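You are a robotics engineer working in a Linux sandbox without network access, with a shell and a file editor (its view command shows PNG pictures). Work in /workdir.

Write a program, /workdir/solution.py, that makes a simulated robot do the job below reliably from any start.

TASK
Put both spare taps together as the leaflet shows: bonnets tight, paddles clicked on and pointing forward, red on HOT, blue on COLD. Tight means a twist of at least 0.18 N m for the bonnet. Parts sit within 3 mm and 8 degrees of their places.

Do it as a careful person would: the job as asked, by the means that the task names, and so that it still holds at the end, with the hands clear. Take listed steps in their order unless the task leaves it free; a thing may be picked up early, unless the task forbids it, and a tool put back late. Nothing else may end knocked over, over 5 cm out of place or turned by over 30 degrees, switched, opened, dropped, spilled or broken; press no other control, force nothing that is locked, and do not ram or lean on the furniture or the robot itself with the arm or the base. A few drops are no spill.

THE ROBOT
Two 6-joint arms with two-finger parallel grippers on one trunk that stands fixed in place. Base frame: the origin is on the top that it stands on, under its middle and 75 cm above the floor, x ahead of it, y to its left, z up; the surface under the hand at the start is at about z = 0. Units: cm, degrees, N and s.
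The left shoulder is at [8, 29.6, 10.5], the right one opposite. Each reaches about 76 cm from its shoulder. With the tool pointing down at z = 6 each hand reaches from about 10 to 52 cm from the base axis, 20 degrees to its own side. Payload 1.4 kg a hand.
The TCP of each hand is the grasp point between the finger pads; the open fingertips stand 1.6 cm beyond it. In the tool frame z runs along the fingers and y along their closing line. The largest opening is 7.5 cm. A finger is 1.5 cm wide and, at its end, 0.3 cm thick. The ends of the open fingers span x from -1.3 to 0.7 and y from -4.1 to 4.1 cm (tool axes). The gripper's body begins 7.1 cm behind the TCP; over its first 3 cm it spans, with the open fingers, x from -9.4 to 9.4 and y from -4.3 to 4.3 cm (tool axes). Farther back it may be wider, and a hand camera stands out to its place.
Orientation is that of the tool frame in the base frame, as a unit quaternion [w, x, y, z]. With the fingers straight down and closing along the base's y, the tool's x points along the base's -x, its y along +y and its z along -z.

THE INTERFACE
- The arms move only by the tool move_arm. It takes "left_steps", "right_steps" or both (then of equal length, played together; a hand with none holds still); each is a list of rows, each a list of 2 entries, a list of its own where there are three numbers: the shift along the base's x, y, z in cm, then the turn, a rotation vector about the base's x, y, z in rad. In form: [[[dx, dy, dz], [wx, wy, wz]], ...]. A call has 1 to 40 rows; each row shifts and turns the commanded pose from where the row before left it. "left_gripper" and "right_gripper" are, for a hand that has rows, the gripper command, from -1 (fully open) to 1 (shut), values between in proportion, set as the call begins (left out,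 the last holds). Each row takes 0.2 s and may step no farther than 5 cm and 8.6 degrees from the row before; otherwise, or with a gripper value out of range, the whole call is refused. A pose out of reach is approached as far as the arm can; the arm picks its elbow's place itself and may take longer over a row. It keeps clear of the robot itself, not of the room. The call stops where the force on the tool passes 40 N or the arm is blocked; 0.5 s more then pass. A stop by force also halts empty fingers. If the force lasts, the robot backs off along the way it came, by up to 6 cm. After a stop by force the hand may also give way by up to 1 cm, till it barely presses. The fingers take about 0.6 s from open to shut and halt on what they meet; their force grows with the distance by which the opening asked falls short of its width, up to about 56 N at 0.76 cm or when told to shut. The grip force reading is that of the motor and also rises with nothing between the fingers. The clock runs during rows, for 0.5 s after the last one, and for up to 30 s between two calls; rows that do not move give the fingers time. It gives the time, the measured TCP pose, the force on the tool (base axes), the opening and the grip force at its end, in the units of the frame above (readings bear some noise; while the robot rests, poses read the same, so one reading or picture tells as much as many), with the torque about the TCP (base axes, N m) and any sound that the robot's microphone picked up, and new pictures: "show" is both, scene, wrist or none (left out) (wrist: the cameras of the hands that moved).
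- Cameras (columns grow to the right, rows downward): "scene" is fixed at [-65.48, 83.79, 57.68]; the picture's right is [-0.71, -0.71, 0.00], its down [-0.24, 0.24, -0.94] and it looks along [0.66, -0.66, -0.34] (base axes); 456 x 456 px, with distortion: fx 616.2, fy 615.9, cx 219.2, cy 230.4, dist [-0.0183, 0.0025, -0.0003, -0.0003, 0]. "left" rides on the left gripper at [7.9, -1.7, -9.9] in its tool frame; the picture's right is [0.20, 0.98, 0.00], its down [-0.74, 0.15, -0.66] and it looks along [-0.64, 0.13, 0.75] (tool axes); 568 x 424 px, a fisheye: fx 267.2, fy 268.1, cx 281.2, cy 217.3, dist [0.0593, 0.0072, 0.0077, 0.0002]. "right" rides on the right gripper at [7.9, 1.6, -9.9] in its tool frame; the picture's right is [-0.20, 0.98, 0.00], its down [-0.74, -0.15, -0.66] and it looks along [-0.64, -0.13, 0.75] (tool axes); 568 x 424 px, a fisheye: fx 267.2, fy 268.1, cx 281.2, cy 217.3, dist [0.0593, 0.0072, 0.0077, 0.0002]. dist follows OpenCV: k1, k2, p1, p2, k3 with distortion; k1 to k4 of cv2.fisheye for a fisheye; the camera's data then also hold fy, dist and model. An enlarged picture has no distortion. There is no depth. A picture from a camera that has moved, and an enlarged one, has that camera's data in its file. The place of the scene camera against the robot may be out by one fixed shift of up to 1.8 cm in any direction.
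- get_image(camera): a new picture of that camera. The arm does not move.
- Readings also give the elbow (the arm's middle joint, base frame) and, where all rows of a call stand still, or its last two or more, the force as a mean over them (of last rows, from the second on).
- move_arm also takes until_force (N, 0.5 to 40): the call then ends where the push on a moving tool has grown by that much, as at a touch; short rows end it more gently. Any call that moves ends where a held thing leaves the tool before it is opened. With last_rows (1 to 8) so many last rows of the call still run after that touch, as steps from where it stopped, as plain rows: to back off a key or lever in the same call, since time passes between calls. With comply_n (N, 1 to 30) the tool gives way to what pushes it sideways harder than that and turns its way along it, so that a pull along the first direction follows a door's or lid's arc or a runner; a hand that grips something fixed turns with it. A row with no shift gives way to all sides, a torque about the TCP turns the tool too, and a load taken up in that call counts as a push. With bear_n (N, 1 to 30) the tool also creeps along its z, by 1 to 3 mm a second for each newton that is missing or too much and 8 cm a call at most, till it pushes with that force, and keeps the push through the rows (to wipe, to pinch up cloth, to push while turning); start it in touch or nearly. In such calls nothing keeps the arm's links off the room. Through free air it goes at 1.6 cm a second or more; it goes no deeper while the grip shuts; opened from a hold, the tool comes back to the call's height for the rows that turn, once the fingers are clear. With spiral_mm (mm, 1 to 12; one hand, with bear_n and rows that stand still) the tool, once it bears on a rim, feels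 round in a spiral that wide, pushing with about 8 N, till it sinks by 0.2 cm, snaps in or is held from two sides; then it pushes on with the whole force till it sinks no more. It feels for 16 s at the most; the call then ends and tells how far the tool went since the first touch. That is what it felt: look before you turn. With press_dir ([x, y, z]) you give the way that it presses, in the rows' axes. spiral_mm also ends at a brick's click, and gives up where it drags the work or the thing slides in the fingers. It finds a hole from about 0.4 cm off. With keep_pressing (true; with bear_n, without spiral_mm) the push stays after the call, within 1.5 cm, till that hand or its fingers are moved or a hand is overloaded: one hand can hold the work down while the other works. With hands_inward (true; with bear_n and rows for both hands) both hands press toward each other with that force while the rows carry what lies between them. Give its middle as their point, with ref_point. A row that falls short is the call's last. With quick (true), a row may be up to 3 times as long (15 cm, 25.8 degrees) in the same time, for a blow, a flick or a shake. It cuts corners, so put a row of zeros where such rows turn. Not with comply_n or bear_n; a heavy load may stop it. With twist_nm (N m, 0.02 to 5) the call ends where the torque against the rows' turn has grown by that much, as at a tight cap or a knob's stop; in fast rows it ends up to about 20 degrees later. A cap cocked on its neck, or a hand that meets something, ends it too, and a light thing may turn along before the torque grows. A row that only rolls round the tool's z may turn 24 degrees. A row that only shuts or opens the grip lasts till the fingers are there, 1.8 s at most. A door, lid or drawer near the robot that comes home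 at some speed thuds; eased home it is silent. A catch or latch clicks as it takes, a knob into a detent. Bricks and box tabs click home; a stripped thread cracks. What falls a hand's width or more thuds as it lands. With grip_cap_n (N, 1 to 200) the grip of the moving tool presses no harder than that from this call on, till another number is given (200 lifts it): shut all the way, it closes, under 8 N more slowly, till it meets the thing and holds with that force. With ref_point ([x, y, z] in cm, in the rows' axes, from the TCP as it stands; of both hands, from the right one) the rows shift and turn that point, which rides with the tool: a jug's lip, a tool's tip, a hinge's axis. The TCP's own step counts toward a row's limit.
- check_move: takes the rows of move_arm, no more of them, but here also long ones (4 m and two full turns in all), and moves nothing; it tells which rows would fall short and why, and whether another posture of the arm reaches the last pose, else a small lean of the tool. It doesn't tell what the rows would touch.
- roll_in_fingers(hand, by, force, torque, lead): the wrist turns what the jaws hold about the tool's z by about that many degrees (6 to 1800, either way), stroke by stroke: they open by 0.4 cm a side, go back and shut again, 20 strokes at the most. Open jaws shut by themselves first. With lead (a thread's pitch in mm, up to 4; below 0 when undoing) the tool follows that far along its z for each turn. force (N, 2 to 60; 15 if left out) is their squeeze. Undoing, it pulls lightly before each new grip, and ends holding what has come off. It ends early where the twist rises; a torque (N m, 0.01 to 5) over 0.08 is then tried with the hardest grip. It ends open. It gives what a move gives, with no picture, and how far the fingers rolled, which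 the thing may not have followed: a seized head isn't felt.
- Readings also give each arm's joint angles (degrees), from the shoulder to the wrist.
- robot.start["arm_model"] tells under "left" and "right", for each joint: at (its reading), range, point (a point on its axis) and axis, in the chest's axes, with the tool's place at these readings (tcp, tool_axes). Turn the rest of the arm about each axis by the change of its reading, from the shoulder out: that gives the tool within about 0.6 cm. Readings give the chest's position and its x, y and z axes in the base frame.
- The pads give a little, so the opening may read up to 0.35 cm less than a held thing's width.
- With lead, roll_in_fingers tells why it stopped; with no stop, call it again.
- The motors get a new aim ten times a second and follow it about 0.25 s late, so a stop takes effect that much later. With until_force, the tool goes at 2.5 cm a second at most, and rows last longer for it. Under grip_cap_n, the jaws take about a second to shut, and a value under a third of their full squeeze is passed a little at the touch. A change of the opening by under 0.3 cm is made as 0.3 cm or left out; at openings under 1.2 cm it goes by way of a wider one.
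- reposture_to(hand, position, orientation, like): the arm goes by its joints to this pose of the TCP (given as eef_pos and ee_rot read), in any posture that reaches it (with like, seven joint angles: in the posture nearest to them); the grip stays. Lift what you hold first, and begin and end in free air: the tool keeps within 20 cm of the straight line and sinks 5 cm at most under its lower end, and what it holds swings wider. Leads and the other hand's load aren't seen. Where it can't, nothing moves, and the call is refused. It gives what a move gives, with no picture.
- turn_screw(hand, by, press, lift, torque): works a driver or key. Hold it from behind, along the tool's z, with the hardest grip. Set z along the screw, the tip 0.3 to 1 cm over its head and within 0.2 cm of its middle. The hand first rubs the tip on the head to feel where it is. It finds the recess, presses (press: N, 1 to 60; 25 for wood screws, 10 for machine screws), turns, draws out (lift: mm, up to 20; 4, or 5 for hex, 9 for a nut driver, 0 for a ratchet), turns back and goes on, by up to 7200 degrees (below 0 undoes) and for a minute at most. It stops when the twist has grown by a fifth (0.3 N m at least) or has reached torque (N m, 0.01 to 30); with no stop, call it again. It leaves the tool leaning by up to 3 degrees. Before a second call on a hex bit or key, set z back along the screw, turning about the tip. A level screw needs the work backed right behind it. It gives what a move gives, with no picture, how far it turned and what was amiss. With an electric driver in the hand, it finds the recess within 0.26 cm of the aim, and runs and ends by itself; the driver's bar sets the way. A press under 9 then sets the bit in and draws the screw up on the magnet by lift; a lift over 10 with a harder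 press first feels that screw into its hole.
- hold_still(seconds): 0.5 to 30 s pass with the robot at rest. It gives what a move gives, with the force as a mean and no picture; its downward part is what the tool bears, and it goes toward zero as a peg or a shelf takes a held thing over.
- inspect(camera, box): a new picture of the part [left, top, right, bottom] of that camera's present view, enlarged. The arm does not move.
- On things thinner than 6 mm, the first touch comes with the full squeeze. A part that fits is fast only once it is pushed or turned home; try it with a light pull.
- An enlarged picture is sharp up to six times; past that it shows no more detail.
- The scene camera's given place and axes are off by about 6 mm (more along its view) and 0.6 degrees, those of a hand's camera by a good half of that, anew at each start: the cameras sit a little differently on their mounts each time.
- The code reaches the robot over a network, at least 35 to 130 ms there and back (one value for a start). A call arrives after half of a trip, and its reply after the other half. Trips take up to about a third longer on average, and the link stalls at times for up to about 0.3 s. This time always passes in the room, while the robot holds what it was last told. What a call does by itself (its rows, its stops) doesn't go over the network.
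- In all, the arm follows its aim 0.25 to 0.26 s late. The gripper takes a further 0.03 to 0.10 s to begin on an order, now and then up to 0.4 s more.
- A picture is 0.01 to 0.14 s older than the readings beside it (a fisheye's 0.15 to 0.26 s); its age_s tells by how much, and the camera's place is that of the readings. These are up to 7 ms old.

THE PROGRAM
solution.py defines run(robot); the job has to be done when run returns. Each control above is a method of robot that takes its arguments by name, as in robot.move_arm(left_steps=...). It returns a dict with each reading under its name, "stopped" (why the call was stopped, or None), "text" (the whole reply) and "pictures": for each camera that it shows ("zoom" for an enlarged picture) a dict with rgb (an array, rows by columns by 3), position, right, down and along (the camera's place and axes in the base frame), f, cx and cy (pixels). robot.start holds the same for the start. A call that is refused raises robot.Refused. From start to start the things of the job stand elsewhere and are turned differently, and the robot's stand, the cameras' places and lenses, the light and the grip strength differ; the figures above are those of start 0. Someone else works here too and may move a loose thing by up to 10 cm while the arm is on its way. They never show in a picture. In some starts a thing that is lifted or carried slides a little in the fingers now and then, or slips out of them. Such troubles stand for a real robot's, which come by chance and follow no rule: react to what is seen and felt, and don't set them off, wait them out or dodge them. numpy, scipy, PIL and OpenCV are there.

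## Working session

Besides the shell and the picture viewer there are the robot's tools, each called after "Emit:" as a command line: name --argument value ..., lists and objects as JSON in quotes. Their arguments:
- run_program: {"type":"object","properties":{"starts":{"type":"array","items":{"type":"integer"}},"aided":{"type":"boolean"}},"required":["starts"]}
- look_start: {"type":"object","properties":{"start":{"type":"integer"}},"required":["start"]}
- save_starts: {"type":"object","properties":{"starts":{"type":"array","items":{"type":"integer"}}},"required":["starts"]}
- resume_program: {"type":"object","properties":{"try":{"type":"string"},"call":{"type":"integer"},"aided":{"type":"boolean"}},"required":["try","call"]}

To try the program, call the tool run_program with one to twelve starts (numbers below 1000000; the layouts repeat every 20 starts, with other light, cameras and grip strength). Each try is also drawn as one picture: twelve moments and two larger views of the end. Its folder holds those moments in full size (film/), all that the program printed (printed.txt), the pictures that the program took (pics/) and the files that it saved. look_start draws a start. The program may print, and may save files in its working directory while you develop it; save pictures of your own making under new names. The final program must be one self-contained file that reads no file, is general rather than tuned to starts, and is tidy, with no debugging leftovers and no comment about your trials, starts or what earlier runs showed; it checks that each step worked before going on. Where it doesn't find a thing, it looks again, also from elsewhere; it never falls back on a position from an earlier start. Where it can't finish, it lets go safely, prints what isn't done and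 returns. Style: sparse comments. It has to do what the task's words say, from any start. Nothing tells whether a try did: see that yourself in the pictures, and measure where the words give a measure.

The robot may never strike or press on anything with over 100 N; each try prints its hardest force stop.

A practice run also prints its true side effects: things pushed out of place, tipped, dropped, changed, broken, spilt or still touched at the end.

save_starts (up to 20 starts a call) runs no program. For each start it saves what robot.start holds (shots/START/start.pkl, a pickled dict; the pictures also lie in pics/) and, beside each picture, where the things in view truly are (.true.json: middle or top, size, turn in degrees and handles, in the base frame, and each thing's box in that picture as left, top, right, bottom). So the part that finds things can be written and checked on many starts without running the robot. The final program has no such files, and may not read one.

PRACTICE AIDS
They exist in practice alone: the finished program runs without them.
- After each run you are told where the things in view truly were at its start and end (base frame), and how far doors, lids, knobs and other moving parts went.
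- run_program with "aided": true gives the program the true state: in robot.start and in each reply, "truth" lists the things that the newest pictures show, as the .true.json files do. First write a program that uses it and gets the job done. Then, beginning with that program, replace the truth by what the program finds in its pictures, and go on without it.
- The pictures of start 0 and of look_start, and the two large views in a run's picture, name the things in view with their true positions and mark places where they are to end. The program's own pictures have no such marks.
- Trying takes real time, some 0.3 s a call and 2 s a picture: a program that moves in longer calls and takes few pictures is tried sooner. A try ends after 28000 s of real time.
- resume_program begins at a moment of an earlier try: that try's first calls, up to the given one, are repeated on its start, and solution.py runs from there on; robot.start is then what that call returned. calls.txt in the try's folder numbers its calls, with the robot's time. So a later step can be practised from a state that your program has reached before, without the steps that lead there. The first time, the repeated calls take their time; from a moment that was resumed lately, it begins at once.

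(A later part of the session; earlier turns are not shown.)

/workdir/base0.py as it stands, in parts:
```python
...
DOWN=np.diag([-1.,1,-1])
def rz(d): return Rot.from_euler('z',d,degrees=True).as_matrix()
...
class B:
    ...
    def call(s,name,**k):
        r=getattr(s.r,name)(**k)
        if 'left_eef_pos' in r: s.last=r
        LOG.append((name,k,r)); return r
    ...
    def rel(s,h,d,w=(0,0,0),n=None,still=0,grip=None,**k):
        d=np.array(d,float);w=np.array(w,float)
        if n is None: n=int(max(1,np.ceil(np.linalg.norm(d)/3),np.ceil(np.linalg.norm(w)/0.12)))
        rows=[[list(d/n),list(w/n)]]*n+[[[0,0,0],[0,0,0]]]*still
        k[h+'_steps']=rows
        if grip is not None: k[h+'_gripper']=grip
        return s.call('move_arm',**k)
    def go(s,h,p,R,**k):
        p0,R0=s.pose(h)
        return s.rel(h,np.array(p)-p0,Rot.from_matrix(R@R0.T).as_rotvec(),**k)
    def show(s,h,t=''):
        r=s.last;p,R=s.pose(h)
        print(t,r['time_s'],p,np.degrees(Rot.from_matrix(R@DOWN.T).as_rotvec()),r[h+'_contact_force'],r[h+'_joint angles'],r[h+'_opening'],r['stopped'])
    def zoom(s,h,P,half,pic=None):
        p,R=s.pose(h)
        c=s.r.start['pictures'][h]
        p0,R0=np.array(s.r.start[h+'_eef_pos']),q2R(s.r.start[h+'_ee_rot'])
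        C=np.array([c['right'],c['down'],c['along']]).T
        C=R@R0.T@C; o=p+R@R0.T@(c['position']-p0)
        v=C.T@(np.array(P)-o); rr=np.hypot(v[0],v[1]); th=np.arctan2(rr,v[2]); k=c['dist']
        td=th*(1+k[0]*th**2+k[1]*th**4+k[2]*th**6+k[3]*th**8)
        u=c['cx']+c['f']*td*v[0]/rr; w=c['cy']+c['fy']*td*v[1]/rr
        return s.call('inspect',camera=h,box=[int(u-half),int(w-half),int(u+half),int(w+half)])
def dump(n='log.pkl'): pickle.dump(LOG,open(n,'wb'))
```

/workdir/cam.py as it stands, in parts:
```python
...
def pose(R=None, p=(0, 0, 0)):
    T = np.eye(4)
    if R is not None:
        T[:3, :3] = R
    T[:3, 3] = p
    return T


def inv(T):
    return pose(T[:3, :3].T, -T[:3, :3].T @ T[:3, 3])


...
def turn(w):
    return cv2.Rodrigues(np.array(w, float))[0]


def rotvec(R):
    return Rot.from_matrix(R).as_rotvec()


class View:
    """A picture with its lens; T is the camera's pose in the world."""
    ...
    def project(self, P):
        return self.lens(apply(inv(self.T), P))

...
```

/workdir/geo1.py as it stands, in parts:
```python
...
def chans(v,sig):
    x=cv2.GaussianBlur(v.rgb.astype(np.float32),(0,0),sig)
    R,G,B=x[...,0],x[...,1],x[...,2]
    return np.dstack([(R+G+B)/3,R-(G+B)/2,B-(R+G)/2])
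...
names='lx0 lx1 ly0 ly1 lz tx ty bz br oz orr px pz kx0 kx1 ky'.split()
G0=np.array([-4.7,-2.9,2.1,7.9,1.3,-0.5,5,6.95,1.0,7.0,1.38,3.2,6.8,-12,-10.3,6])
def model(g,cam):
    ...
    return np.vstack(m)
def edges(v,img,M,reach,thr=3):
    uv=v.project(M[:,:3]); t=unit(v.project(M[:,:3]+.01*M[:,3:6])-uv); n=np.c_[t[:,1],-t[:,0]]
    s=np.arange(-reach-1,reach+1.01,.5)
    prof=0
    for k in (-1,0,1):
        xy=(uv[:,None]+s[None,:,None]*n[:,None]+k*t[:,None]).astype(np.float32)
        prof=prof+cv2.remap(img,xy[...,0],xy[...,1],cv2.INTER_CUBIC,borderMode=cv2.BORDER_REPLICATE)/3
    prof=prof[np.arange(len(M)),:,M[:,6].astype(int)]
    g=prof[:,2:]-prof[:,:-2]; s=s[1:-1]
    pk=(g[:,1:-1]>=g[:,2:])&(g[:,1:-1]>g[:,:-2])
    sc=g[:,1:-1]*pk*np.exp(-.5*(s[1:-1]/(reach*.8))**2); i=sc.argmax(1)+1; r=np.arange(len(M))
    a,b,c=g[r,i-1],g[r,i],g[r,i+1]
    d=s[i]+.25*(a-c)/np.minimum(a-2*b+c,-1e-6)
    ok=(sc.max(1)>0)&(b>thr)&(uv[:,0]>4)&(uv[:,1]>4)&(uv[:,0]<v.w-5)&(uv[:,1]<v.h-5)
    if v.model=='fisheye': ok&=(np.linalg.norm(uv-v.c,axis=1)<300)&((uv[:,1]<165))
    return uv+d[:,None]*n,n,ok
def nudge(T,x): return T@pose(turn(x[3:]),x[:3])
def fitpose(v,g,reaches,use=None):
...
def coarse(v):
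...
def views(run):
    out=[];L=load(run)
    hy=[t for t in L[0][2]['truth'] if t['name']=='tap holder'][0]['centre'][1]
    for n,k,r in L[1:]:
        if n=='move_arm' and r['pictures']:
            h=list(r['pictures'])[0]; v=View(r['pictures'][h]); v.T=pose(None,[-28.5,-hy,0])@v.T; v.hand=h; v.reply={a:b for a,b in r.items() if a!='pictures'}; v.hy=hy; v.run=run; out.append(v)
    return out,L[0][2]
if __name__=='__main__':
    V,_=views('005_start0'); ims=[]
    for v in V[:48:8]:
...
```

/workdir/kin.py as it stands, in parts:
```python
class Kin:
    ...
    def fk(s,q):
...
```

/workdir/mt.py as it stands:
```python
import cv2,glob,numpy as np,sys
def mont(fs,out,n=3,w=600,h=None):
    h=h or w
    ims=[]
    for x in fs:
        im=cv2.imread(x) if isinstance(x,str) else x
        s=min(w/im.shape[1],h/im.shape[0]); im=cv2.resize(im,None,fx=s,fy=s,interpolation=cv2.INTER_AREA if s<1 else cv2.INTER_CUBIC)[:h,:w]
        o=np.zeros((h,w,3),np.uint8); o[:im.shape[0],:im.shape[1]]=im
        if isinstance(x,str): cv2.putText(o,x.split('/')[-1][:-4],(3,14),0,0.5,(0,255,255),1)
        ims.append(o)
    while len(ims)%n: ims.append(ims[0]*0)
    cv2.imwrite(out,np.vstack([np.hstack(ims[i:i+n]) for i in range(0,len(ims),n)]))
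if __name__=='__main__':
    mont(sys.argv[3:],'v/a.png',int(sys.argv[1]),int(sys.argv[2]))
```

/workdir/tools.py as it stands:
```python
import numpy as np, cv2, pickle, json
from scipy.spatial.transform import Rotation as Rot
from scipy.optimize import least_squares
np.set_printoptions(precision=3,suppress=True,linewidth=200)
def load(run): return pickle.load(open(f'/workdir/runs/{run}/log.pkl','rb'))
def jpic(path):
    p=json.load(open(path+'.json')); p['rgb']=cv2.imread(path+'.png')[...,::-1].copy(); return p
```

View /workdir/v/a.png

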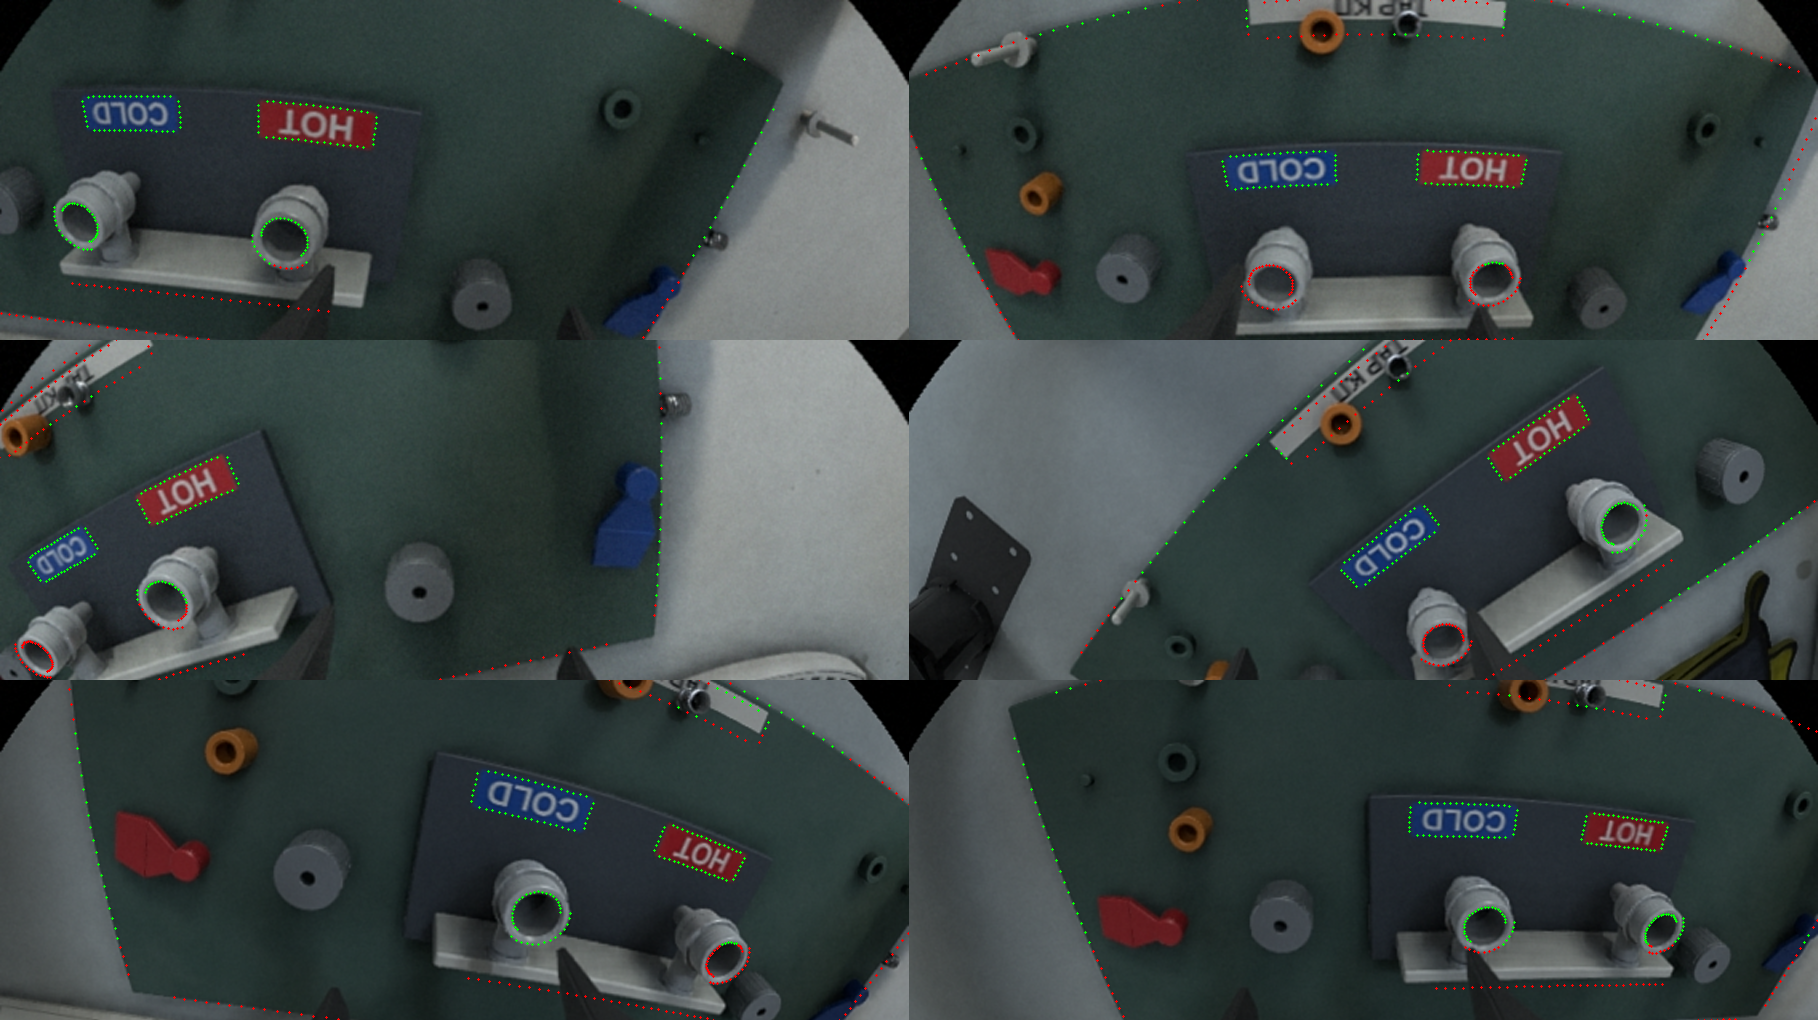

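```bash
cd /workdir; cat > geo2.py <<'E'
import geo1
from geo1 import *
from scipy.sparse import lil_matrix
V=views('005_start0')[0]+views('005_start1')[0]
masks={}
for run in ('005_start0','005_start1'):
  for h in ('left','right'):
    st=np.array([v.rgb.mean(2) for v in V if v.hand==h and v.run==run]); m=(np.percentile(st,85,axis=0)<62); m[:130]=0
    masks[run,h]=cv2.dilate(m.astype(np.uint8),np.ones((11,11)))
src=open('geo1.py').read()
g=G0.copy(); g[names.index('pz')]=6.2; g[names.index('kx0')]=-12.3;g[names.index('kx1')]=-10.7
for v in V:
    coarse(v); fitpose(v,g,[8,6,4,3],use=[0,1,4]); v.img=chans(v,.7)
def edges2(v,M,reach):
    m=v.model; uv=v.project(M[:,:3]); 
    e,n,ok=geo1.edges(v,v.img,M,reach)
    return e,n,ok
exec(src[src.index('def edges'):src.index('def nudge')].replace("((uv[:,1]<165))","(masks[v.run,v.hand][np.clip(uv[:,1].astype(int),0,423),np.clip(uv[:,0].astype(int),0,567)]==0)&(uv[:,1]<300)"))
ng=len(g)
for reach in (6,4,3,2,2,2):
    obs=[edges(v,v.img,model(g,v.T[:3,3]),reach) for v in V]
    for it in range(3):
        H=np.eye(ng)*1e-2;bb=np.zeros(ng);keep=[];allr=[];gid=[]
        for v,(e,n,ok) in zip(V,obs):
            T0=v.T.copy();c=T0[:3,3]
            def res(x,g):
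                v.T=nudge(T0,x); r=((v.project(model(g,c)[ok,:3])-e[ok])*n[ok]).sum(1); v.T=T0; return r
            r=res(np.zeros(6),g); w=1/(1+(r/max(.25,reach/8))**2)
            A=np.array([(res(d*1e-4,g)-r)/1e-4 for d in np.eye(6)]).T; Bm=np.array([(res(np.zeros(6),g+d*1e-4)-r)/1e-4 for d in np.eye(ng)]).T
            Ai=np.linalg.inv(A.T@(w[:,None]*A)); AB=A.T@(w[:,None]*Bm); Ar=A.T@(w*r)
            H+=Bm.T@(w[:,None]*Bm)-AB.T@Ai@AB; bb+=Bm.T@(w*r)-AB.T@Ai@Ar; keep.append((Ai,AB,Ar)); allr.append(r); gid.append(model(g,c)[ok,7])
        dg=-np.linalg.solve(H,bb); g=g+dg
        for v,(Ai,AB,Ar) in zip(V,keep): v.T=nudge(v.T,-Ai@(Ar+AB@dg))
    allr=np.concatenate(allr);gid=np.concatenate(gid)
    print(reach,dict(zip(names,np.round(g,3).tolist())),[round(float(np.median(np.abs(allr[gid==k]))),3) for k in range(6)])
print(np.sqrt(np.diag(np.linalg.inv(H)))*.2)
pickle.dump((g,[(v.run,v.hand,v.T,v.read,v.reply,v.hy) for v in V]),open('geo2.pkl','wb'))
E
time python3 geo2.py
```

```text
6 {'lx0': -4.628, 'lx1': -2.792, 'ly0': 2.195, 'ly1': 7.827, 'lz': 1.659, 'tx': -0.259, 'ty': 5.013, 'bz': 7.081, 'br': 0.997, 'oz': 7.149, 'orr': 1.336, 'px': 3.718, 'pz': 5.822, 'kx0': -12.129, 'kx1': -10.897, 'ky': 6.034} [0.104, 0.177, 0.178, 0.083, 0.161, 0.242]
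4 {'lx0': -4.613, 'lx1': -2.777, 'ly0': 2.196, 'ly1': 7.83, 'lz': 1.672, 'tx': -0.23, 'ty': 5.016, 'bz': 7.082, 'br': 0.997, 'oz': 7.156, 'orr': 1.338, 'px': 3.742, 'pz': 5.825, 'kx0': -12.122, 'kx1': -10.894, 'ky': 6.046} [0.094, 0.137, 0.145, 0.073, 0.112, 0.128]
3 {'lx0': -4.61, 'lx1': -2.773, 'ly0': 2.196, 'ly1': 7.831, 'lz': 1.67, 'tx': -0.225, 'ty': 5.017, 'bz': 7.078, 'br': 0.996, 'oz': 7.155, 'orr': 1.337, 'px': 3.746, 'pz': 5.825, 'kx0': -12.12, 'kx1': -10.892, 'ky': 6.047} [0.093, 0.131, 0.14, 0.072, 0.106, 0.111]
2 {'lx0': -4.606, 'lx1': -2.769, 'ly0': 2.197, 'ly1': 7.833, 'lz': 1.666, 'tx': -0.219, 'ty': 5.018, 'bz': 7.073, 'br': 0.996, 'oz': 7.154, 'orr': 1.337, 'px': 3.75, 'pz': 5.822, 'kx0': -12.117, 'kx1': -10.889, 'ky': 6.047} [0.091, 0.13, 0.133, 0.07, 0.102, 0.097]
2 {'lx0': -4.605, 'lx1': -2.768, 'ly0': 2.197, 'ly1': 7.833, 'lz': 1.665, 'tx': -0.217, 'ty': 5.019, 'bz': 7.072, 'br': 0.995, 'oz': 7.153, 'orr': 1.337, 'px': 3.751, 'pz': 5.821, 'kx0': -12.116, 'kx1': -10.888, 'ky': 6.047} [0.09, 0.13, 0.132, 0.07, 0.101, 0.095]
2 {'lx0': -4.604, 'lx1': -2.768, 'ly0': 2.197, 'ly1': 7.833, 'lz': 1.664, 'tx': -0.216, 'ty': 5.019, 'bz': 7.072, 'br': 0.996, 'oz': 7.153, 'orr': 1.337, 'px': 3.752, 'pz': 5.821, 'kx0': -12.115, 'kx1': -10.887, 'ky': 6.047} [0.09, 0.131, 0.133, 0.069, 0.101, 0.095]
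[0.001 0.001 0.001 0.001 0.002 0.002 0.001 0.002 0.    0.003 0.001 0.003 0.003 0.001 0.001 0.001]
real	0m56.885s
user	0m55.422s
sys	0m1.525s
```

```bash
cd /workdir; cat > kc1.py <<'E'
from tools import *
exec(open('cam.py').read()); exec(open('kin.py').read())
g,D=pickle.load(open('geo2.pkl','rb'))
def q2R(q): return Rot.from_quat([q[1],q[2],q[3],q[0]]).as_matrix()
for run in ('005_start0','005_start1'):
  st=pickle.load(open(f'shots/{run[-1]}/start.pkl','rb'))
  for h in ('left','right'):
    K=Kin(st,h); d=[x for x in D if x[0]==run and x[1]==h]
    Tt=[pose(q2R(x[4][h+'_ee_rot']),x[4][h+'_eef_pos']) for x in d]
    mounts=[inv(t)@x[3] for t,x in zip(Tt,d)]
    Mo=pose(Rot.from_matrix([m[:3,:3] for m in mounts]).mean().as_matrix(),np.mean([m[:3,3] for m in mounts],0))
    if run[-1]=='0': print(Mo)
    Q=[np.radians(np.array(x[4][h+'_joint angles'])[K.IDX]) for x in d]
    print('fk vs read',np.std([K.fk(q)[0]-t[:3,3] for q,t in zip(Q,Tt)],0),np.mean([K.fk(q)[0]-t[:3,3] for q,t in zip(Q,Tt)],0))
    rows=[]
    for q,x in zip(Q,d):
        C=x[2].copy(); C[:3,3]=(C[:3,3]-[0,0,.5])*.996+[28.5,x[5],.5]
        true=C@inv(Mo); rd=x[3]@inv(Mo)
        e=np.r_[true[:3,3]-rd[:3,3],rotvec(true[:3,:3]@rd[:3,:3].T)]
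        dq=np.linalg.solve(K.fk(q)[2],e); rows.append(np.r_[np.degrees(q),e[:3],np.degrees(e[3:]),np.degrees(dq)])
    rows=np.array(rows)
    np.set_printoptions(precision=2)
    if run[-1]=='0' and h=='left': print(rows)
    print(run,h,'mean',rows.mean(0)[6:],'\n   sd',rows.std(0)[6:])
E
python3 kc1.py
```

```text
[[ 0.201 -0.738 -0.644  7.873]
 [ 0.98   0.152  0.132 -1.695]
 [-0.    -0.657  0.754 -9.915]
 [ 0.     0.     0.     1.   ]]
fk vs read [0.02  0.018 0.014] [-0.001 -0.    -0.005]
[[ 33.7    6.7   96.1   77.5   90.    34.5    0.55   0.38  -0.31   3.01  -1.35  -0.38   0.65   1.06  -0.72   0.21   3.25   0.29]
 [ 66.8   11.7   83.8   77.2   92.4   -8.7    0.58  -0.05  -0.31   2.14  -2.82   0.1    0.87   1.34  -0.69   0.23   3.53   0.53]
 [ 19.1    5.7   92.    82.1   90.1   -7.2    0.45   0.17  -0.17   3.07  -0.81  -0.45   1.24   0.97  -0.57  -0.16   3.16   0.78]
 [ 55.9   24.4   70.    81.   105.1   83.9    0.57   0.42  -0.33   2.83  -2.19  -0.21   0.46   1.02  -0.76   0.85   3.4   -0.03]
 [ 42.3   15.4   81.9   82.9   90.3   67.9    0.63   0.51  -0.5    3.27  -1.69  -0.23   0.4    1.18  -0.87   0.64   3.56   0.18]
 [ 49.     2.5  100.3   61.1   87.8   30.5    0.78   0.36  -0.52   2.36  -2.1    0.28   0.21   0.85  -0.11  -0.33   3.14  -0.4 ]
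 [ 36.5    9.1   89.6   80.8   89.1   17.9    0.62   0.24  -0.3    2.87  -1.54  -0.31   0.73   1.19  -0.83   0.1    3.23   0.39]
 [ 41.4    4.6   96.6   71.5   84.2   71.6    0.61   0.54  -0.67   3.37  -1.57   0.16   0.39   1.09  -0.56   0.51   3.61   0.09]
 [ 52.1   25.5   70.2   84.1   89.3   40.5    0.7    0.22  -0.52   2.77  -2.3   -0.28   0.52   1.4   -1.19   0.55   3.52   0.23]
 [ 21.9   11.1   92.7   66.1   74.2  -19.7    0.32  -0.    -0.4    3.02  -0.49   0.2    1.29   1.18  -0.88   0.1    3.2    0.99]
 [ 40.2    9.7   91.    78.9   89.8   28.9    0.62   0.27  -0.32   2.9   -1.75  -0.32   0.7    1.17  -0.85   0.22   3.35   0.35]
 [ 43.    20.    78.6   81.3   86.9   68.8    0.58   0.52  -0.61   3.29  -1.79  -0.2    0.42   1.05  -0.7    0.57   3.63   0.21]
 [ 28.9   14.3   82.8   83.4   89.9    0.3    0.47   0.09  -0.24   2.84  -1.09  -0.41   1.02   1.17  -0.85   0.09   3.     0.64]
 [ 18.5   -1.7   99.3   72.4   81.1   -3.     0.36   0.16  -0.3    2.98  -0.53   0.1    1.28   0.95  -0.52  -0.13   3.19   0.85]
 [ 25.1    5.4   97.7   76.2   89.6   16.1    0.51   0.3   -0.25   2.92  -1.04  -0.32   0.84   1.01  -0.65  -0.07   3.09   0.48]
 [ 42.5   24.6   69.7   81.1   80.2    7.     0.45   0.02  -0.46   2.99  -1.8   -0.22   1.02   1.43  -1.39   0.56   3.48   0.53]
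 [ 24.4   10.5   93.5   76.6   89.7    0.5    0.49   0.13  -0.21   2.84  -0.93  -0.36   1.02   1.18  -0.88   0.03   2.96   0.69]
 [ 28.   -20.1  116.4   64.3   79.    -1.     0.52   0.27  -0.38   2.84  -1.05   0.7    1.17   0.92  -0.14  -0.52   3.45   0.78]
 [ 50.5   28.6   67.7   82.8   89.8   24.7    0.64   0.12  -0.43   2.75  -2.19  -0.34   0.66   1.54  -1.51   0.69   3.44   0.26]
 [ 40.3   -7.3  109.5   63.5   88.8   31.3    0.64   0.31  -0.36   2.98  -1.65   0.2    0.77   1.22  -0.64   0.09   3.48   0.12]
 [ 48.     0.6   95.9   83.1   90.5   84.5    0.68   0.6   -0.5    3.06  -2.13  -0.22   0.32   0.75  -0.21   0.31   3.64   0.08]
 [ 19.5   -3.2  104.1   74.2   79.1   12.5    0.35   0.25  -0.4    3.11  -0.65  -0.25   1.23   0.9   -0.41  -0.21   3.22   0.72]
 [ 39.1   22.8   78.6   78.2   89.8   19.5    0.55   0.12  -0.34   2.84  -1.7   -0.4    0.83   1.33  -1.22   0.37   3.28   0.41]
 [ 51.3    5.5   91.    72.2   82.5   19.7    0.65   0.08  -0.51   2.88  -2.27   0.12   0.9    1.43  -0.93   0.3    3.7    0.3 ]]
005_start0 left mean [ 0.55  0.25 -0.39  2.91 -1.56 -0.13  0.79  1.14 -0.75  0.21  3.36  0.39] 
   sd [0.11 0.18 0.12 0.26 0.61 0.28 0.32 0.2  0.34 0.34 0.21 0.31]
[[ -0.2   -0.74  -0.64   7.98]
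 [  0.98  -0.15  -0.13   1.58]
 [ -0.    -0.66   0.75 -10.  ]
 [  0.     0.     0.     1.  ]]
fk vs read [0.02 0.02 0.02] [-0.  0.  0.]
005_start0 right mean [-0.41  0.57  0.46  1.85 -0.88 -0.44  0.83 -1.59  0.8  -1.1  -0.69  1.32] 
   sd [0.1  0.13 0.07 0.14 0.22 0.13 0.27 0.29 0.58 0.31 0.23 0.23]
fk vs read [0.02 0.02 0.02] [ 0.   -0.01 -0.01]
005_start1 left mean [ 0.23  0.17  0.48  2.07 -0.45 -2.25  0.63  1.32 -2.75  2.41  1.73 -1.77] 
   sd [0.13 0.13 0.09 0.33 0.23 0.21 0.31 0.41 0.69 0.45 0.12 0.31]
fk vs read [0.02 0.02 0.02] [-0.01  0.01  0.  ]
005_start1 right mean [ 0.29  0.36 -0.52 -1.81 -1.65  2.26  1.41  1.3  -0.65 -0.52  2.32 -1.12] 
   sd [0.08 0.07 0.11 0.26 0.27 0.19 0.37 0.48 0.57 0.43 0.22 0.33]
```

```bash
cd /workdir; cat > kc2.py <<'E'
from tools import *
exec(open('cam.py').read()); exec(open('kin.py').read())
g,D=pickle.load(open('geo2.pkl','rb'))
np.set_printoptions(precision=2)
def q2R(q): return Rot.from_quat([q[1],q[2],q[3],q[0]]).as_matrix()
def grav(K,q):
    p,R,J,P=K.fk(q); A=J[3:].T
    pts=[(1,(P[1]+P[2])/2,1.2),(2,(P[2]+P[3])/2,1.0),(3,P[4],.5),(5,p+R@[0,0,-10],.8)]
    t=np.zeros(6)
    for last,c,m in pts:
        for j in range(last+1): t[j]+=A[j]@np.cross(c-P[j],[0,0,-9.81*m])/100
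    return t
for run in ('005_start0','005_start1'):
  st=pickle.load(open(f'shots/{run[-1]}/start.pkl','rb'))
  for h in ('left','right'):
    K=Kin(st,h); d=[x for x in D if x[0]==run and x[1]==h]
    Tt=[pose(q2R(x[4][h+'_ee_rot']),x[4][h+'_eef_pos']) for x in d]
    mounts=[inv(t)@x[3] for t,x in zip(Tt,d)]
    Mo=pose(Rot.from_matrix([m[:3,:3] for m in mounts]).mean().as_matrix(),np.mean([m[:3,3] for m in mounts],0))
    Q=[np.radians(np.array(x[4][h+'_joint angles'])[K.IDX]) for x in d]
    G=[grav(K,q) for q in Q]; dirn=[np.zeros(6)]+[np.sign(Q[i]-Q[i-1]) for i in range(1,len(Q))]
    Cs=[]
    for x in d:
        C=x[2].copy(); C[:3,3]=(C[:3,3]-[0,0,.5])*.996+[28.5,x[5],.5]; Cs.append(C)
    for mode in ('','g','gb','gs'):
        def res(x,raw=False):
            out=[]
            for q,gr,x0,C,dn in zip(Q,G,d,Cs,dirn):
                dq=x[:6].copy()
                if 'g' in mode: dq+=x[12:18]*gr
                if 'b' in mode: dq+=x[18:24]*dn
                if 's' in mode: dq+=x[18:24]*(q-np.mean(Q,0))
                p,R=K.fk(q+np.radians(dq))[:2]; p0,R0=K.fk(q)[:2]
                tool=pose(R,p)@inv(pose(R0,p0))@x0[3]@inv(Mo)
                true=C@inv(Mo@pose(turn(np.radians(x[9:12])),x[6:9]))
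                out.append(np.r_[(true[:3,3]-tool[:3,3])*10,np.degrees(rotvec(true[:3,:3]@tool[:3,:3].T))])
            out=np.array(out)
            if raw: return out
            return np.r_[(out/[.3,.3,.3,.1,.1,.1]).ravel(),x[:6]/2,x[6:9]/.3,x[9:12]/.3,x[12:]/2]
        x=least_squares(res,np.zeros(24)).x
        print(run,h,mode,'rms',res(x,True).std(0),'off',x[:6],'mount',x[6:12],*([x[12:18]] if mode else []),*([x[18:]] if len(mode)>1 else []))
E
python3 kc2.py
```

```text
005_start0 left  rms [0.63 0.75 0.61 0.2  0.09 0.13] off [0.78 0.6  0.05 0.32 2.99 0.42] mount [-0.16  0.19  0.29 -0.52  0.05  0.07]
005_start0 left g rms [0.66 0.7  0.37 0.19 0.1  0.1 ] off [ 0.77  0.4  -3.89  0.68  2.93  0.47] mount [-0.16  0.04  0.41 -0.35  0.09  0.13] [-0.    0.03  0.77 -0.25  0.62  2.37]
005_start0 left gb rms [0.59 0.59 0.38 0.19 0.1  0.11] off [ 0.82  0.51 -3.91  0.7   3.    0.49] mount [-0.14  0.05  0.4  -0.42  0.07  0.08] [ 0.    0.02  0.78 -0.41  0.21  2.46] [-0.09 -0.01 -0.03 -0.04 -0.04 -0.03]
005_start0 left gs rms [0.45 0.48 0.38 0.18 0.1  0.15] off [ 0.83  0.45 -3.18  0.12  3.03  0.48] mount [-0.12  0.18  0.21 -0.26  0.07  0.06] [-0.    0.03  0.71  0.11  0.71  1.36] [-0.58 -0.13 -0.04  0.83 -0.06 -0.06]
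005_start0 right  rms [0.61 0.57 0.7  0.2  0.11 0.1 ] off [ 0.38 -0.59  0.99 -1.79 -0.59  0.84] mount [ 0.    0.07 -0.7  -0.25  0.33  0.33]
005_start0 right g rms [0.54 0.61 0.36 0.13 0.11 0.1 ] off [ 0.22 -1.82  0.51 -1.78 -1.02  0.74] mount [ 0.08 -0.1  -0.53  0.09 -0.05 -0.05] [-0.    0.13  0.08  0.38  1.68  0.41]
005_start0 right gb rms [0.37 0.62 0.31 0.13 0.1  0.08] off [ 0.25 -1.88  0.55 -1.62 -0.88  0.77] mount [ 0.09 -0.09 -0.5  -0.01  0.06  0.04] [-0.    0.14  0.06  0.48  1.11  0.77] [-0.04 -0.06 -0.02  0.01 -0.09 -0.02]
005_start0 right gs rms [0.53 0.54 0.31 0.13 0.1  0.1 ] off [ 0.25 -2.6   0.94 -1.35 -0.86  0.78] mount [ 0.1  -0.13 -0.4  -0.18  0.09  0.05] [ 0.    0.27 -0.05  0.13  0.45  0.6 ] [ 0.2  -1.18 -0.17 -0.67 -1.46 -0.01]
005_start1 left  rms [0.55 1.13 0.84 0.16 0.13 0.12] off [ 0.09  0.38  0.24  0.32  1.34 -2.11] mount [-0.41  0.59 -0.45 -0.29  0.07  0.33]
005_start1 left g rms [0.57 1.04 0.43 0.17 0.11 0.11] off [ 0.11  0.54 -4.24  0.85  1.26 -2.09] mount [-0.37  0.36 -0.31  0.01  0.13  0.37] [-0.   -0.01  0.81 -0.03  1.49 -0.19]
005_start1 left gb rms [0.6  0.87 0.42 0.17 0.11 0.11] off [ 0.13  0.6  -3.99  0.77  1.27 -2.08] mount [-0.35  0.39 -0.34 -0.02  0.12  0.36] [ 0.   -0.02  0.77 -0.24  1.3  -1.06] [-0.09 -0.03 -0.03 -0.05 -0.   -0.1 ]
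005_start1 left gs rms [0.48 0.55 0.41 0.17 0.1  0.17] off [ 0.14  0.13 -2.7  -0.08  1.32 -2.13] mount [-0.3   0.56 -0.65  0.23  0.17  0.35] [ 0.    0.08  0.61  0.53  1.93 -1.73] [-1.   -0.81  0.    0.96  0.61 -0.28]
005_start1 right  rms [0.99 0.77 0.76 0.28 0.15 0.19] off [ 0.6   0.66  0.28 -0.7   1.6  -1.81] mount [ 0.48 -0.13  0.02 -0.59 -0.13 -0.29]
005_start1 right g rms [0.98 0.73 0.64 0.23 0.15 0.18] off [ 0.59  0.17 -3.25 -0.36  1.51 -1.79] mount [ 0.5  -0.29  0.17 -0.36 -0.24 -0.4 ] [0.   0.05 0.68 0.02 0.83 1.75]
005_start1 right gb rms [0.65 0.4  0.66 0.25 0.14 0.18] off [ 0.67  0.38 -2.85 -0.36  1.71 -1.68] mount [ 0.43 -0.24  0.11 -0.45 -0.11 -0.31] [ 0.    0.05  0.6  -0.16  0.05  1.71] [-0.17 -0.03 -0.   -0.03 -0.09 -0.07]
005_start1 right gs rms [0.73 0.63 0.63 0.23 0.14 0.24] off [ 0.66 -2.19 -0.06 -1.38  1.65 -1.75] mount [ 0.42 -0.04 -0.16 -0.06 -0.22 -0.36] [0.   0.46 0.13 1.02 1.42 0.58] [-0.78 -2.9   0.11  1.31  0.49 -0.13]
```

```bash
cd /workdir; cat base0.py kin.py cam.py > solution.py; cat >> solution.py <<'E'
def sz(b,P,half):
    v=View(b.r.start['pictures']['scene']); u=v.project(np.array(P,float))
    return b.call('inspect',camera='scene',box=[int(u[0]-half),int(u[1]-half),int(u[0]+half),int(u[1]+half)])
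def run(robot):
    b=B(robot); h='left'
    b.go(h,[27,44,13],rz(20)@DOWN,still=2); p,R=b.pose(h); sz(b,p+[0,0,2],60); sz(b,p,38)
    b.go(h,[27,44,13],rz(-70)@DOWN,still=2); p,R=b.pose(h); sz(b,p+[0,0,2],60)
    b.go(h,[27,44,13],rz(-70)@DOWN,still=4,grip=1); p,R=b.pose(h); sz(b,p,38)
    b.go(h,[27,44,13],rz(20)@DOWN,still=2); p,R=b.pose(h); sz(b,p,38)
    for h,P in (('left',[27,44,13]),('right',[27,-45,13])):
        b.go(h,P,DOWN)
        for g in (1,.6,.2,-.3,-1):
            b.rel(h,[0,0,0],n=5,grip=g,show='wrist'); b.show(h,g); p,R=b.pose(h); o=b.last[h+'_opening']
            if g>0: b.zoom(h,p,50)
            else:
                for s in (-1,1): b.zoom(h,p+[0,s*o/2,0],47)
    b.go('left',[30,37,13],DOWN)
    sz(b,[18.3,25.9,2.2],38); sz(b,[29.7,21.7,1.2],38); sz(b,[30.9,9.9,1.8],38); sz(b,[17,14,1.8],38)
    dump()
E
```

```text
(no output)
```

Emit:
run_program --starts '[4]'

```text
start 4: the program crashed; ended at 2 s after 2 calls; force stops 0; side effects: none; picture: runs/006_start4/film.png
truly, at the start (base frame, cm): seal cup middle [18.0, 3.0, 1.5], turned 77.0 degrees; valve stem middle [18.3, 25.9, 2.2], turned 88.0 degrees; spring middle [16.9, 14.2, 1.2], turned -64.0 degrees; seal cup middle [25.9, -23.4, 1.5], turned 179.0 degrees; spring middle [22.0, -29.0, 1.2], turned -23.0 degrees; bonnet middle [30.9, 9.9, 1.8], turned -85.0 degrees; red paddle middle [32.0, -32.1, 1.3], turned -175.0 degrees; bonnet middle [30.0, -23.0, 1.8], turned -90.0 degrees; blue paddle middle [29.7, 21.7, 1.2], turned -113.0 degrees; leaflet middle [55.6, -30.6, 13.3], turned -99.0 degrees; blue cold water paddle middle [45.0, 24.8, 20.0], turned to -0.0 degrees (shut 0.0, open 20.0); drip tray grille middle [48.2, 30.2, 2.8], turned -92.0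 degrees; drip tray middle [48.2, 30.2, 1.9], turned -92.0 degrees; tap holder middle [28.5, -8.0, 3.8], turned -90.0 degrees; tap kit board middle [28.5, -8.0, 0.7], turned -90.0 degrees; water dispenser middle [59.0, 29.7, 19.3], turned -92.0 degrees
truly, at the end (base frame, cm): seal cup middle [18.0, 3.0, 1.5], turned 77.0 degrees; valve stem middle [18.3, 25.9, 2.2], turned 88.0 degrees; spring middle [16.9, 14.2, 1.2], turned -64.0 degrees; seal cup middle [25.9, -23.4, 1.5], turned 179.0 degrees; spring middle [22.0, -29.0, 1.2], turned -23.0 degrees; bonnet middle [30.9, 9.9, 1.8], turned -85.0 degrees; red paddle middle [32.0, -32.1, 1.3], turned -175.0 degrees; bonnet middle [30.0, -23.0, 1.8], turned -90.0 degrees; blue paddle middle [29.7, 21.7, 1.2], turned -113.0 degrees; leaflet middle [55.6, -30.6, 13.3], turned -99.0 degrees; tap holder middle [28.5, -8.0, 3.8], turned -90.0 degrees; blue cold water paddle middle [45.0, 24.8, 20.0], turned to -0.0 degrees (shut 0.0, open 20.0); drip tray grille middle [48.2, 30.2, 2.8], turned -92.0 degrees; tap kit board middle [28.5, -8.0, 0.7], turned -90.0 degrees; drip tray middle [48.2, 30.2, 1.9], turned -92.0 degrees; dispenser cord middle [68.0, -37.7, -7.3]
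truly, parts that move: blue cold water paddle turns from 0 (shut) to 20 (open) degrees: -0 at the start, -0 to -0 on the way, -0 at the end
Traceback (most recent call last):
  File "solution.py", line 144, in run
    b.go(h,[27,44,13],rz(20)@DOWN,still=2); p,R=b.pose(h); sz(b,p+[0,0,2],60); sz(b,p,38)
                                                           ~~^^^^^^^^^^^^^^^^
  File "solution.py", line 141, in sz
    return b.call('inspect',camera='scene',box=[int(u[0]-half),int(u[1]-half),int(u[0]+half),int(u[1]+half)])
           ~~~~~~^^^^^^^^^^^^^^^^^^^^^^^^^^^^^^^^^^^^^^^^^^^^^^^^^^^^^^^^^^^^^^^^^^^^^^^^^^^^^^^^^^^^^^^^^^^^
  File "solution.py", line 14, in call
    r=getattr(s.r,name)(**k)
Refused: -41 is not a number from 0 to 456
```

```bash
cd /workdir; f=($(ls runs/006*/pics/*zoom.png)); python3 mt.py 4 456 ${f[@]:0:8} ${f[@]: -4}
```

```text
ls: cannot access 'runs/006*/pics/*zoom.png': No such file or directory
Traceback (most recent call last):
  File "/workdir/mt.py", line 14, in <module>
    mont(sys.argv[3:],'v/a.png',int(sys.argv[1]),int(sys.argv[2]))
    ~~~~^^^^^^^^^^^^^^^^^^^^^^^^^^^^^^^^^^^^^^^^^^^^^^^^^^^^^^^^^^
  File "/workdir/mt.py", line 12, in mont
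    cv2.imwrite(out,np.vstack([np.hstack(ims[i:i+n]) for i in range(0,len(ims),n)]))
                    ~~~~~~~~~^^^^^^^^^^^^^^^^^^^^^^^^^^^^^^^^^^^^^^^^^^^^^^^^^^^^^^
ValueError: need at least one array to concatenate
```

View /workdir/v/a.png

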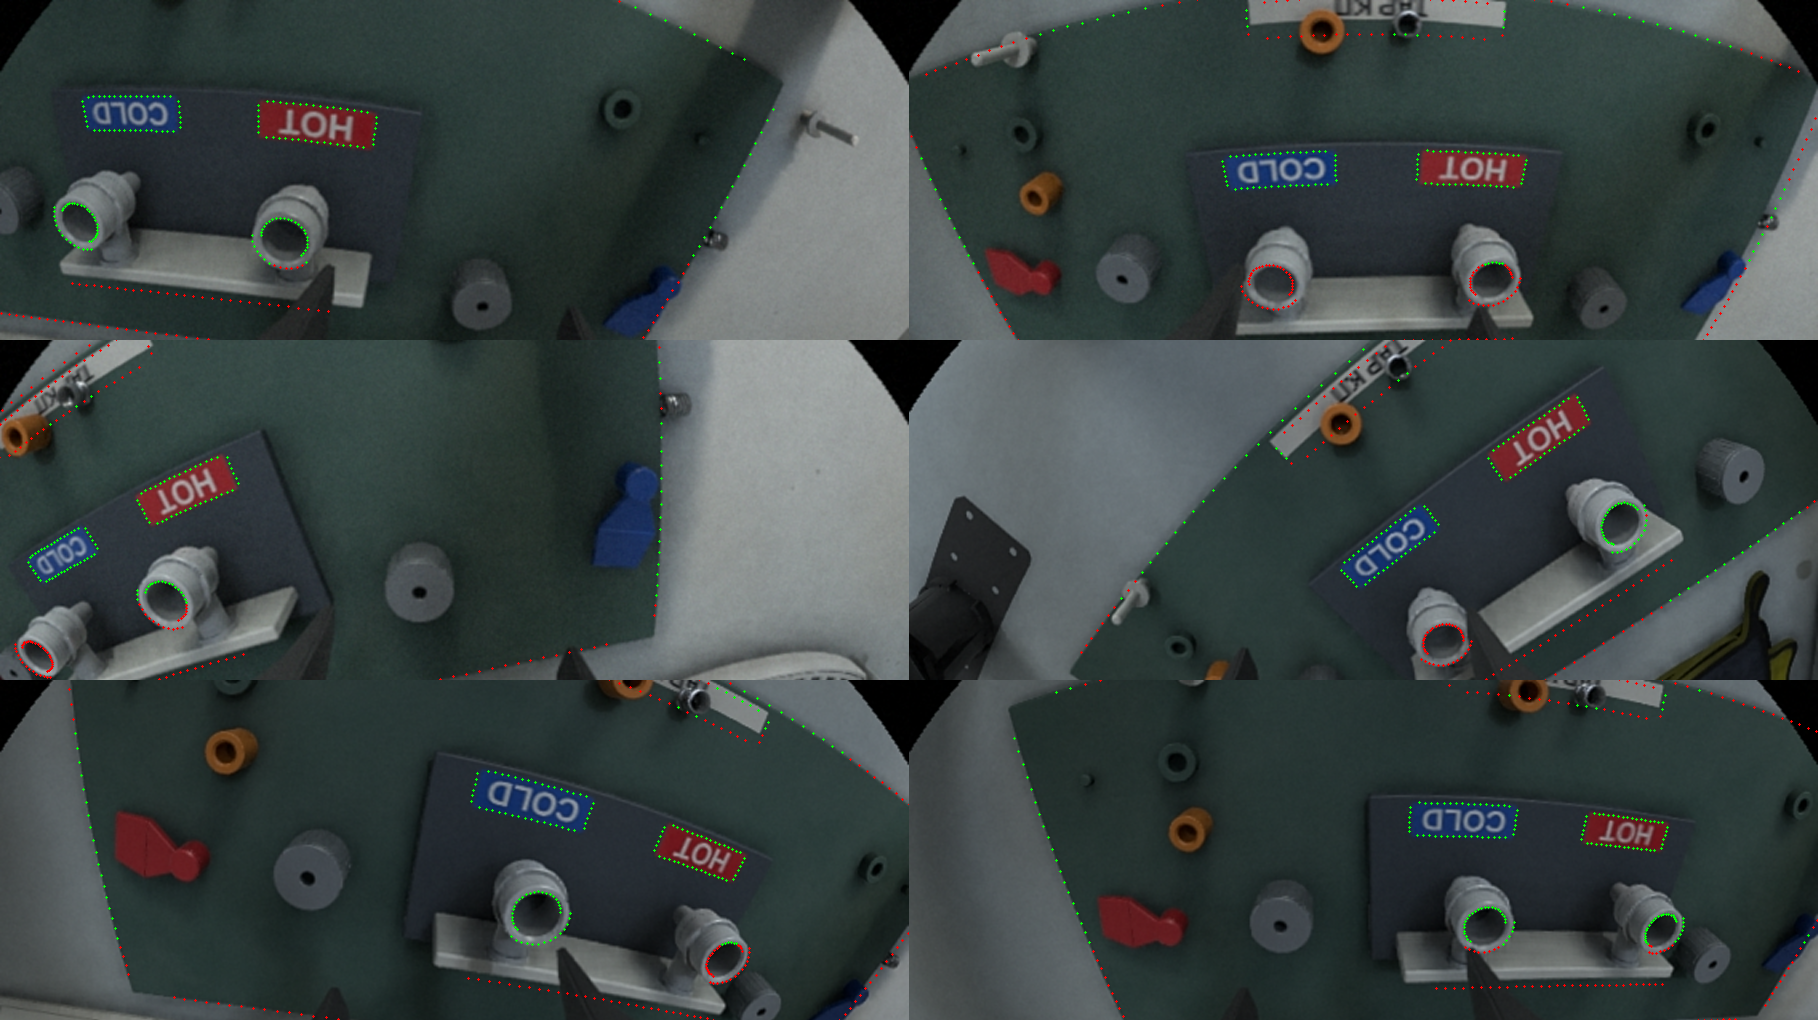

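```bash
cd /workdir; python3 - <<'E'
s=open('base0.py').read()
s=s.replace("return s.call('inspect',camera=h,box=[int(u-half),int(w-half),int(u+half),int(w+half)])","u=np.clip(u,half,568-half);w=np.clip(w,half,424-half)\n        return s.call('inspect',camera=h,box=[int(u-half),int(w-half),int(u+half),int(w+half)])")
open('base0.py','w').write(s)
E
cat base0.py kin.py cam.py > solution.py; cat >> solution.py <<'E'
def sz(b,P,half):
    v=View(b.r.start['pictures']['scene']); u=np.clip(v.project(np.array(P,float)),half,456-half)
    return b.call('inspect',camera='scene',box=[int(u[0]-half),int(u[1]-half),int(u[0]+half),int(u[1]+half)])
def run(robot):
    b=B(robot); h='left'; P=[28,24,12]
    b.go(h,P,rz(25)@DOWN,still=2); p,R=b.pose(h); sz(b,p+[0,0,4],90); sz(b,p,38)
    b.go(h,P,rz(-65)@DOWN,still=2); p,R=b.pose(h); sz(b,p+[0,0,4],90)
    b.go(h,P,rz(-65)@DOWN,still=4,grip=1); p,R=b.pose(h); sz(b,p,38)
    b.go(h,P,rz(25)@DOWN,still=2); p,R=b.pose(h); sz(b,p,38)
    for h,P in (('left',[27,44,13]),('right',[27,-45,13])):
        b.go(h,P,DOWN)
        for g in (1,.6,.2,-.3,-1):
            b.rel(h,[0,0,0],n=5,grip=g,show='wrist'); b.show(h,g); p,R=b.pose(h); o=b.last[h+'_opening']
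            if g>0: b.zoom(h,p,50)
            else:
                for s in (-1,1): b.zoom(h,p+[0,s*o/2,0],47)
    sz(b,[18.3,25.9,2.2],38); sz(b,[29.7,21.7,1.2],38); sz(b,[30.9,9.9,1.8],38); sz(b,[17,14,1.8],38)
    dump()
E
```

```text
(no output)
```

Emit:
run_program --starts '[4]' --aided true

```text
start 4: the program ran to its end; ended at 34 s after 39 calls; force stops 0; side effects: none; picture: runs/007_start4/film.png
truly, at the start (base frame, cm): seal cup middle [18.0, 3.0, 1.5], turned 77.0 degrees; valve stem middle [18.3, 25.9, 2.2], turned 88.0 degrees; spring middle [16.9, 14.2, 1.2], turned -64.0 degrees; seal cup middle [25.9, -23.4, 1.5], turned 179.0 degrees; spring middle [22.0, -29.0, 1.2], turned -23.0 degrees; bonnet middle [30.9, 9.9, 1.8], turned -85.0 degrees; red paddle middle [32.0, -32.1, 1.3], turned -175.0 degrees; bonnet middle [30.0, -23.0, 1.8], turned -90.0 degrees; blue paddle middle [29.7, 21.7, 1.2], turned -113.0 degrees; leaflet middle [55.6, -30.6, 13.3], turned -99.0 degrees; blue cold water paddle middle [45.0, 24.8, 20.0], turned to -0.0 degrees (shut 0.0, open 20.0); drip tray grille middle [48.2, 30.2, 2.8], turned -92.0 degrees; drip tray middle [48.2, 30.2, 1.9], turned -92.0 degrees; tap holder middle [28.5, -8.0, 3.8], turned -90.0 degrees; tap kit board middle [28.5, -8.0, 0.7], turned -90.0 degrees; water dispenser middle [59.0, 29.7, 19.3], turned -92.0 degrees
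truly, at the end (base frame, cm): seal cup middle [18.0, 3.0, 1.5], turned 77.0 degrees; valve stem middle [18.3, 25.9, 2.2], turned 88.0 degrees; spring middle [16.9, 14.2, 1.2], turned -64.0 degrees; seal cup middle [25.9, -23.4, 1.5], turned 179.0 degrees; valve stem middle [19.3, -14.5, 2.7], turned 178.0 degrees; spring middle [22.0, -29.0, 1.2], turned -23.0 degrees; bonnet middle [30.9, 9.9, 1.8], turned -85.0 degrees; red paddle middle [32.0, -32.1, 1.3], turned -175.0 degrees; bonnet middle [30.0, -23.0, 1.8], turned -90.0 degrees; blue paddle middle [29.7, 21.7, 1.2], turned -113.0 degrees; red hot water paddle middle [45.4, 35.1, 20.0], turned to -0.0 degrees (shut 0.0, open 20.0); blue cold water paddle middle [45.0, 24.8, 20.0], turned to -0.0 degrees (shut 0.0, open 20.0); drip tray grille middle [48.2, 30.2, 2.8], turned -92.0 degrees; drip tray middle [48.2, 30.2, 1.9], turned -92.0 degrees; dispenser plug middle [37.0, -72.5, 18.0], turned 180.0 degrees; leaflet middle [55.6, -30.6, 13.3], turned -99.0 degrees
truly, parts that move: blue cold water paddle turns from 0 (shut) to 20 (open) degrees: -0 at the start, -0 to -0 on the way, -0 at the end; red hot water paddle turns from 0 (shut) to 20 (open) degrees: -0 at the start, -0 to -0 on the way, -0 at the end
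1 14.9 [27.   44.11 13.06] [0.458 0.    0.573] [-0.7, -0.4, -0.8] [-28.9, 3.8, 0.0, 99.4, 76.5, 90.5, -28.2] 0.0 None
0.6 16.8 [26.96 44.14 13.05] [ 0.344 -0.229  0.458] [0.4, 0.8, 0.4] [-29.1, 3.8, 0.0, 99.4, 76.5, 90.2, -28.7] 1.52 None
0.2 18.6 [26.96 44.09 13.08] [ 0.344 -0.229  0.344] [-0.9, 0.3, 0.5] [-29.0, 3.7, 0.0, 99.4, 76.5, 90.2, -28.7] 3.0 None
-0.3 20.4 [26.92 44.09 13.06] [ 0.344 -0.229  0.344] [0.8, -0.4, 1.6] [-29.0, 3.6, 0.0, 99.6, 76.5, 90.2, -28.7] 4.88 None
-1 22.4 [26.95 44.1  13.05] [ 0.344 -0.115  0.344] [0.1, -0.5, -0.5] [-29.0, 3.6, 0.0, 99.6, 76.5, 90.2, -28.7] 7.51 None
1 26.4 [ 26.81 -44.92  12.85] [ 0.229  0.115 -0.344] [1.7, -0.1, 0.5] [-30.7, 4.7, 0.0, 98.9, 76.5, 89.8, -30.5] 0.0 None
0.6 28.3 [ 26.86 -44.89  12.85] [ 0.229  0.115 -0.229] [0.0, 0.1, -0.4] [-30.6, 4.8, 0.0, 98.8, 76.6, 89.9, -30.4] 1.52 None
0.2 30.1 [ 26.85 -44.89  12.86] [ 0.229  0.115 -0.229] [0.2, 0.3, 0.3] [-30.6, 4.8, 0.0, 98.9, 76.6, 89.9, -30.4] 3.0 None
-0.3 32.0 [ 26.85 -44.89  12.86] [ 0.229  0.115 -0.229] [-0.3, -0.8, 0.8] [-30.6, 4.8, 0.0, 98.9, 76.6, 89.9, -30.4] 4.88 None
-1 33.9 [ 26.85 -44.89  12.86] [ 0.229  0.115 -0.229] [0.0, 0.1, 0.8] [-30.6, 4.8, 0.0, 98.9, 76.6, 89.9, -30.4] 7.51 None
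```

```bash
cd /workdir; f=($(ls runs/007*/pics/*zoom.png)); python3 mt.py 4 456 ${f[@]:0:8} ${f[@]: -4}
```

```text
(no output)
```

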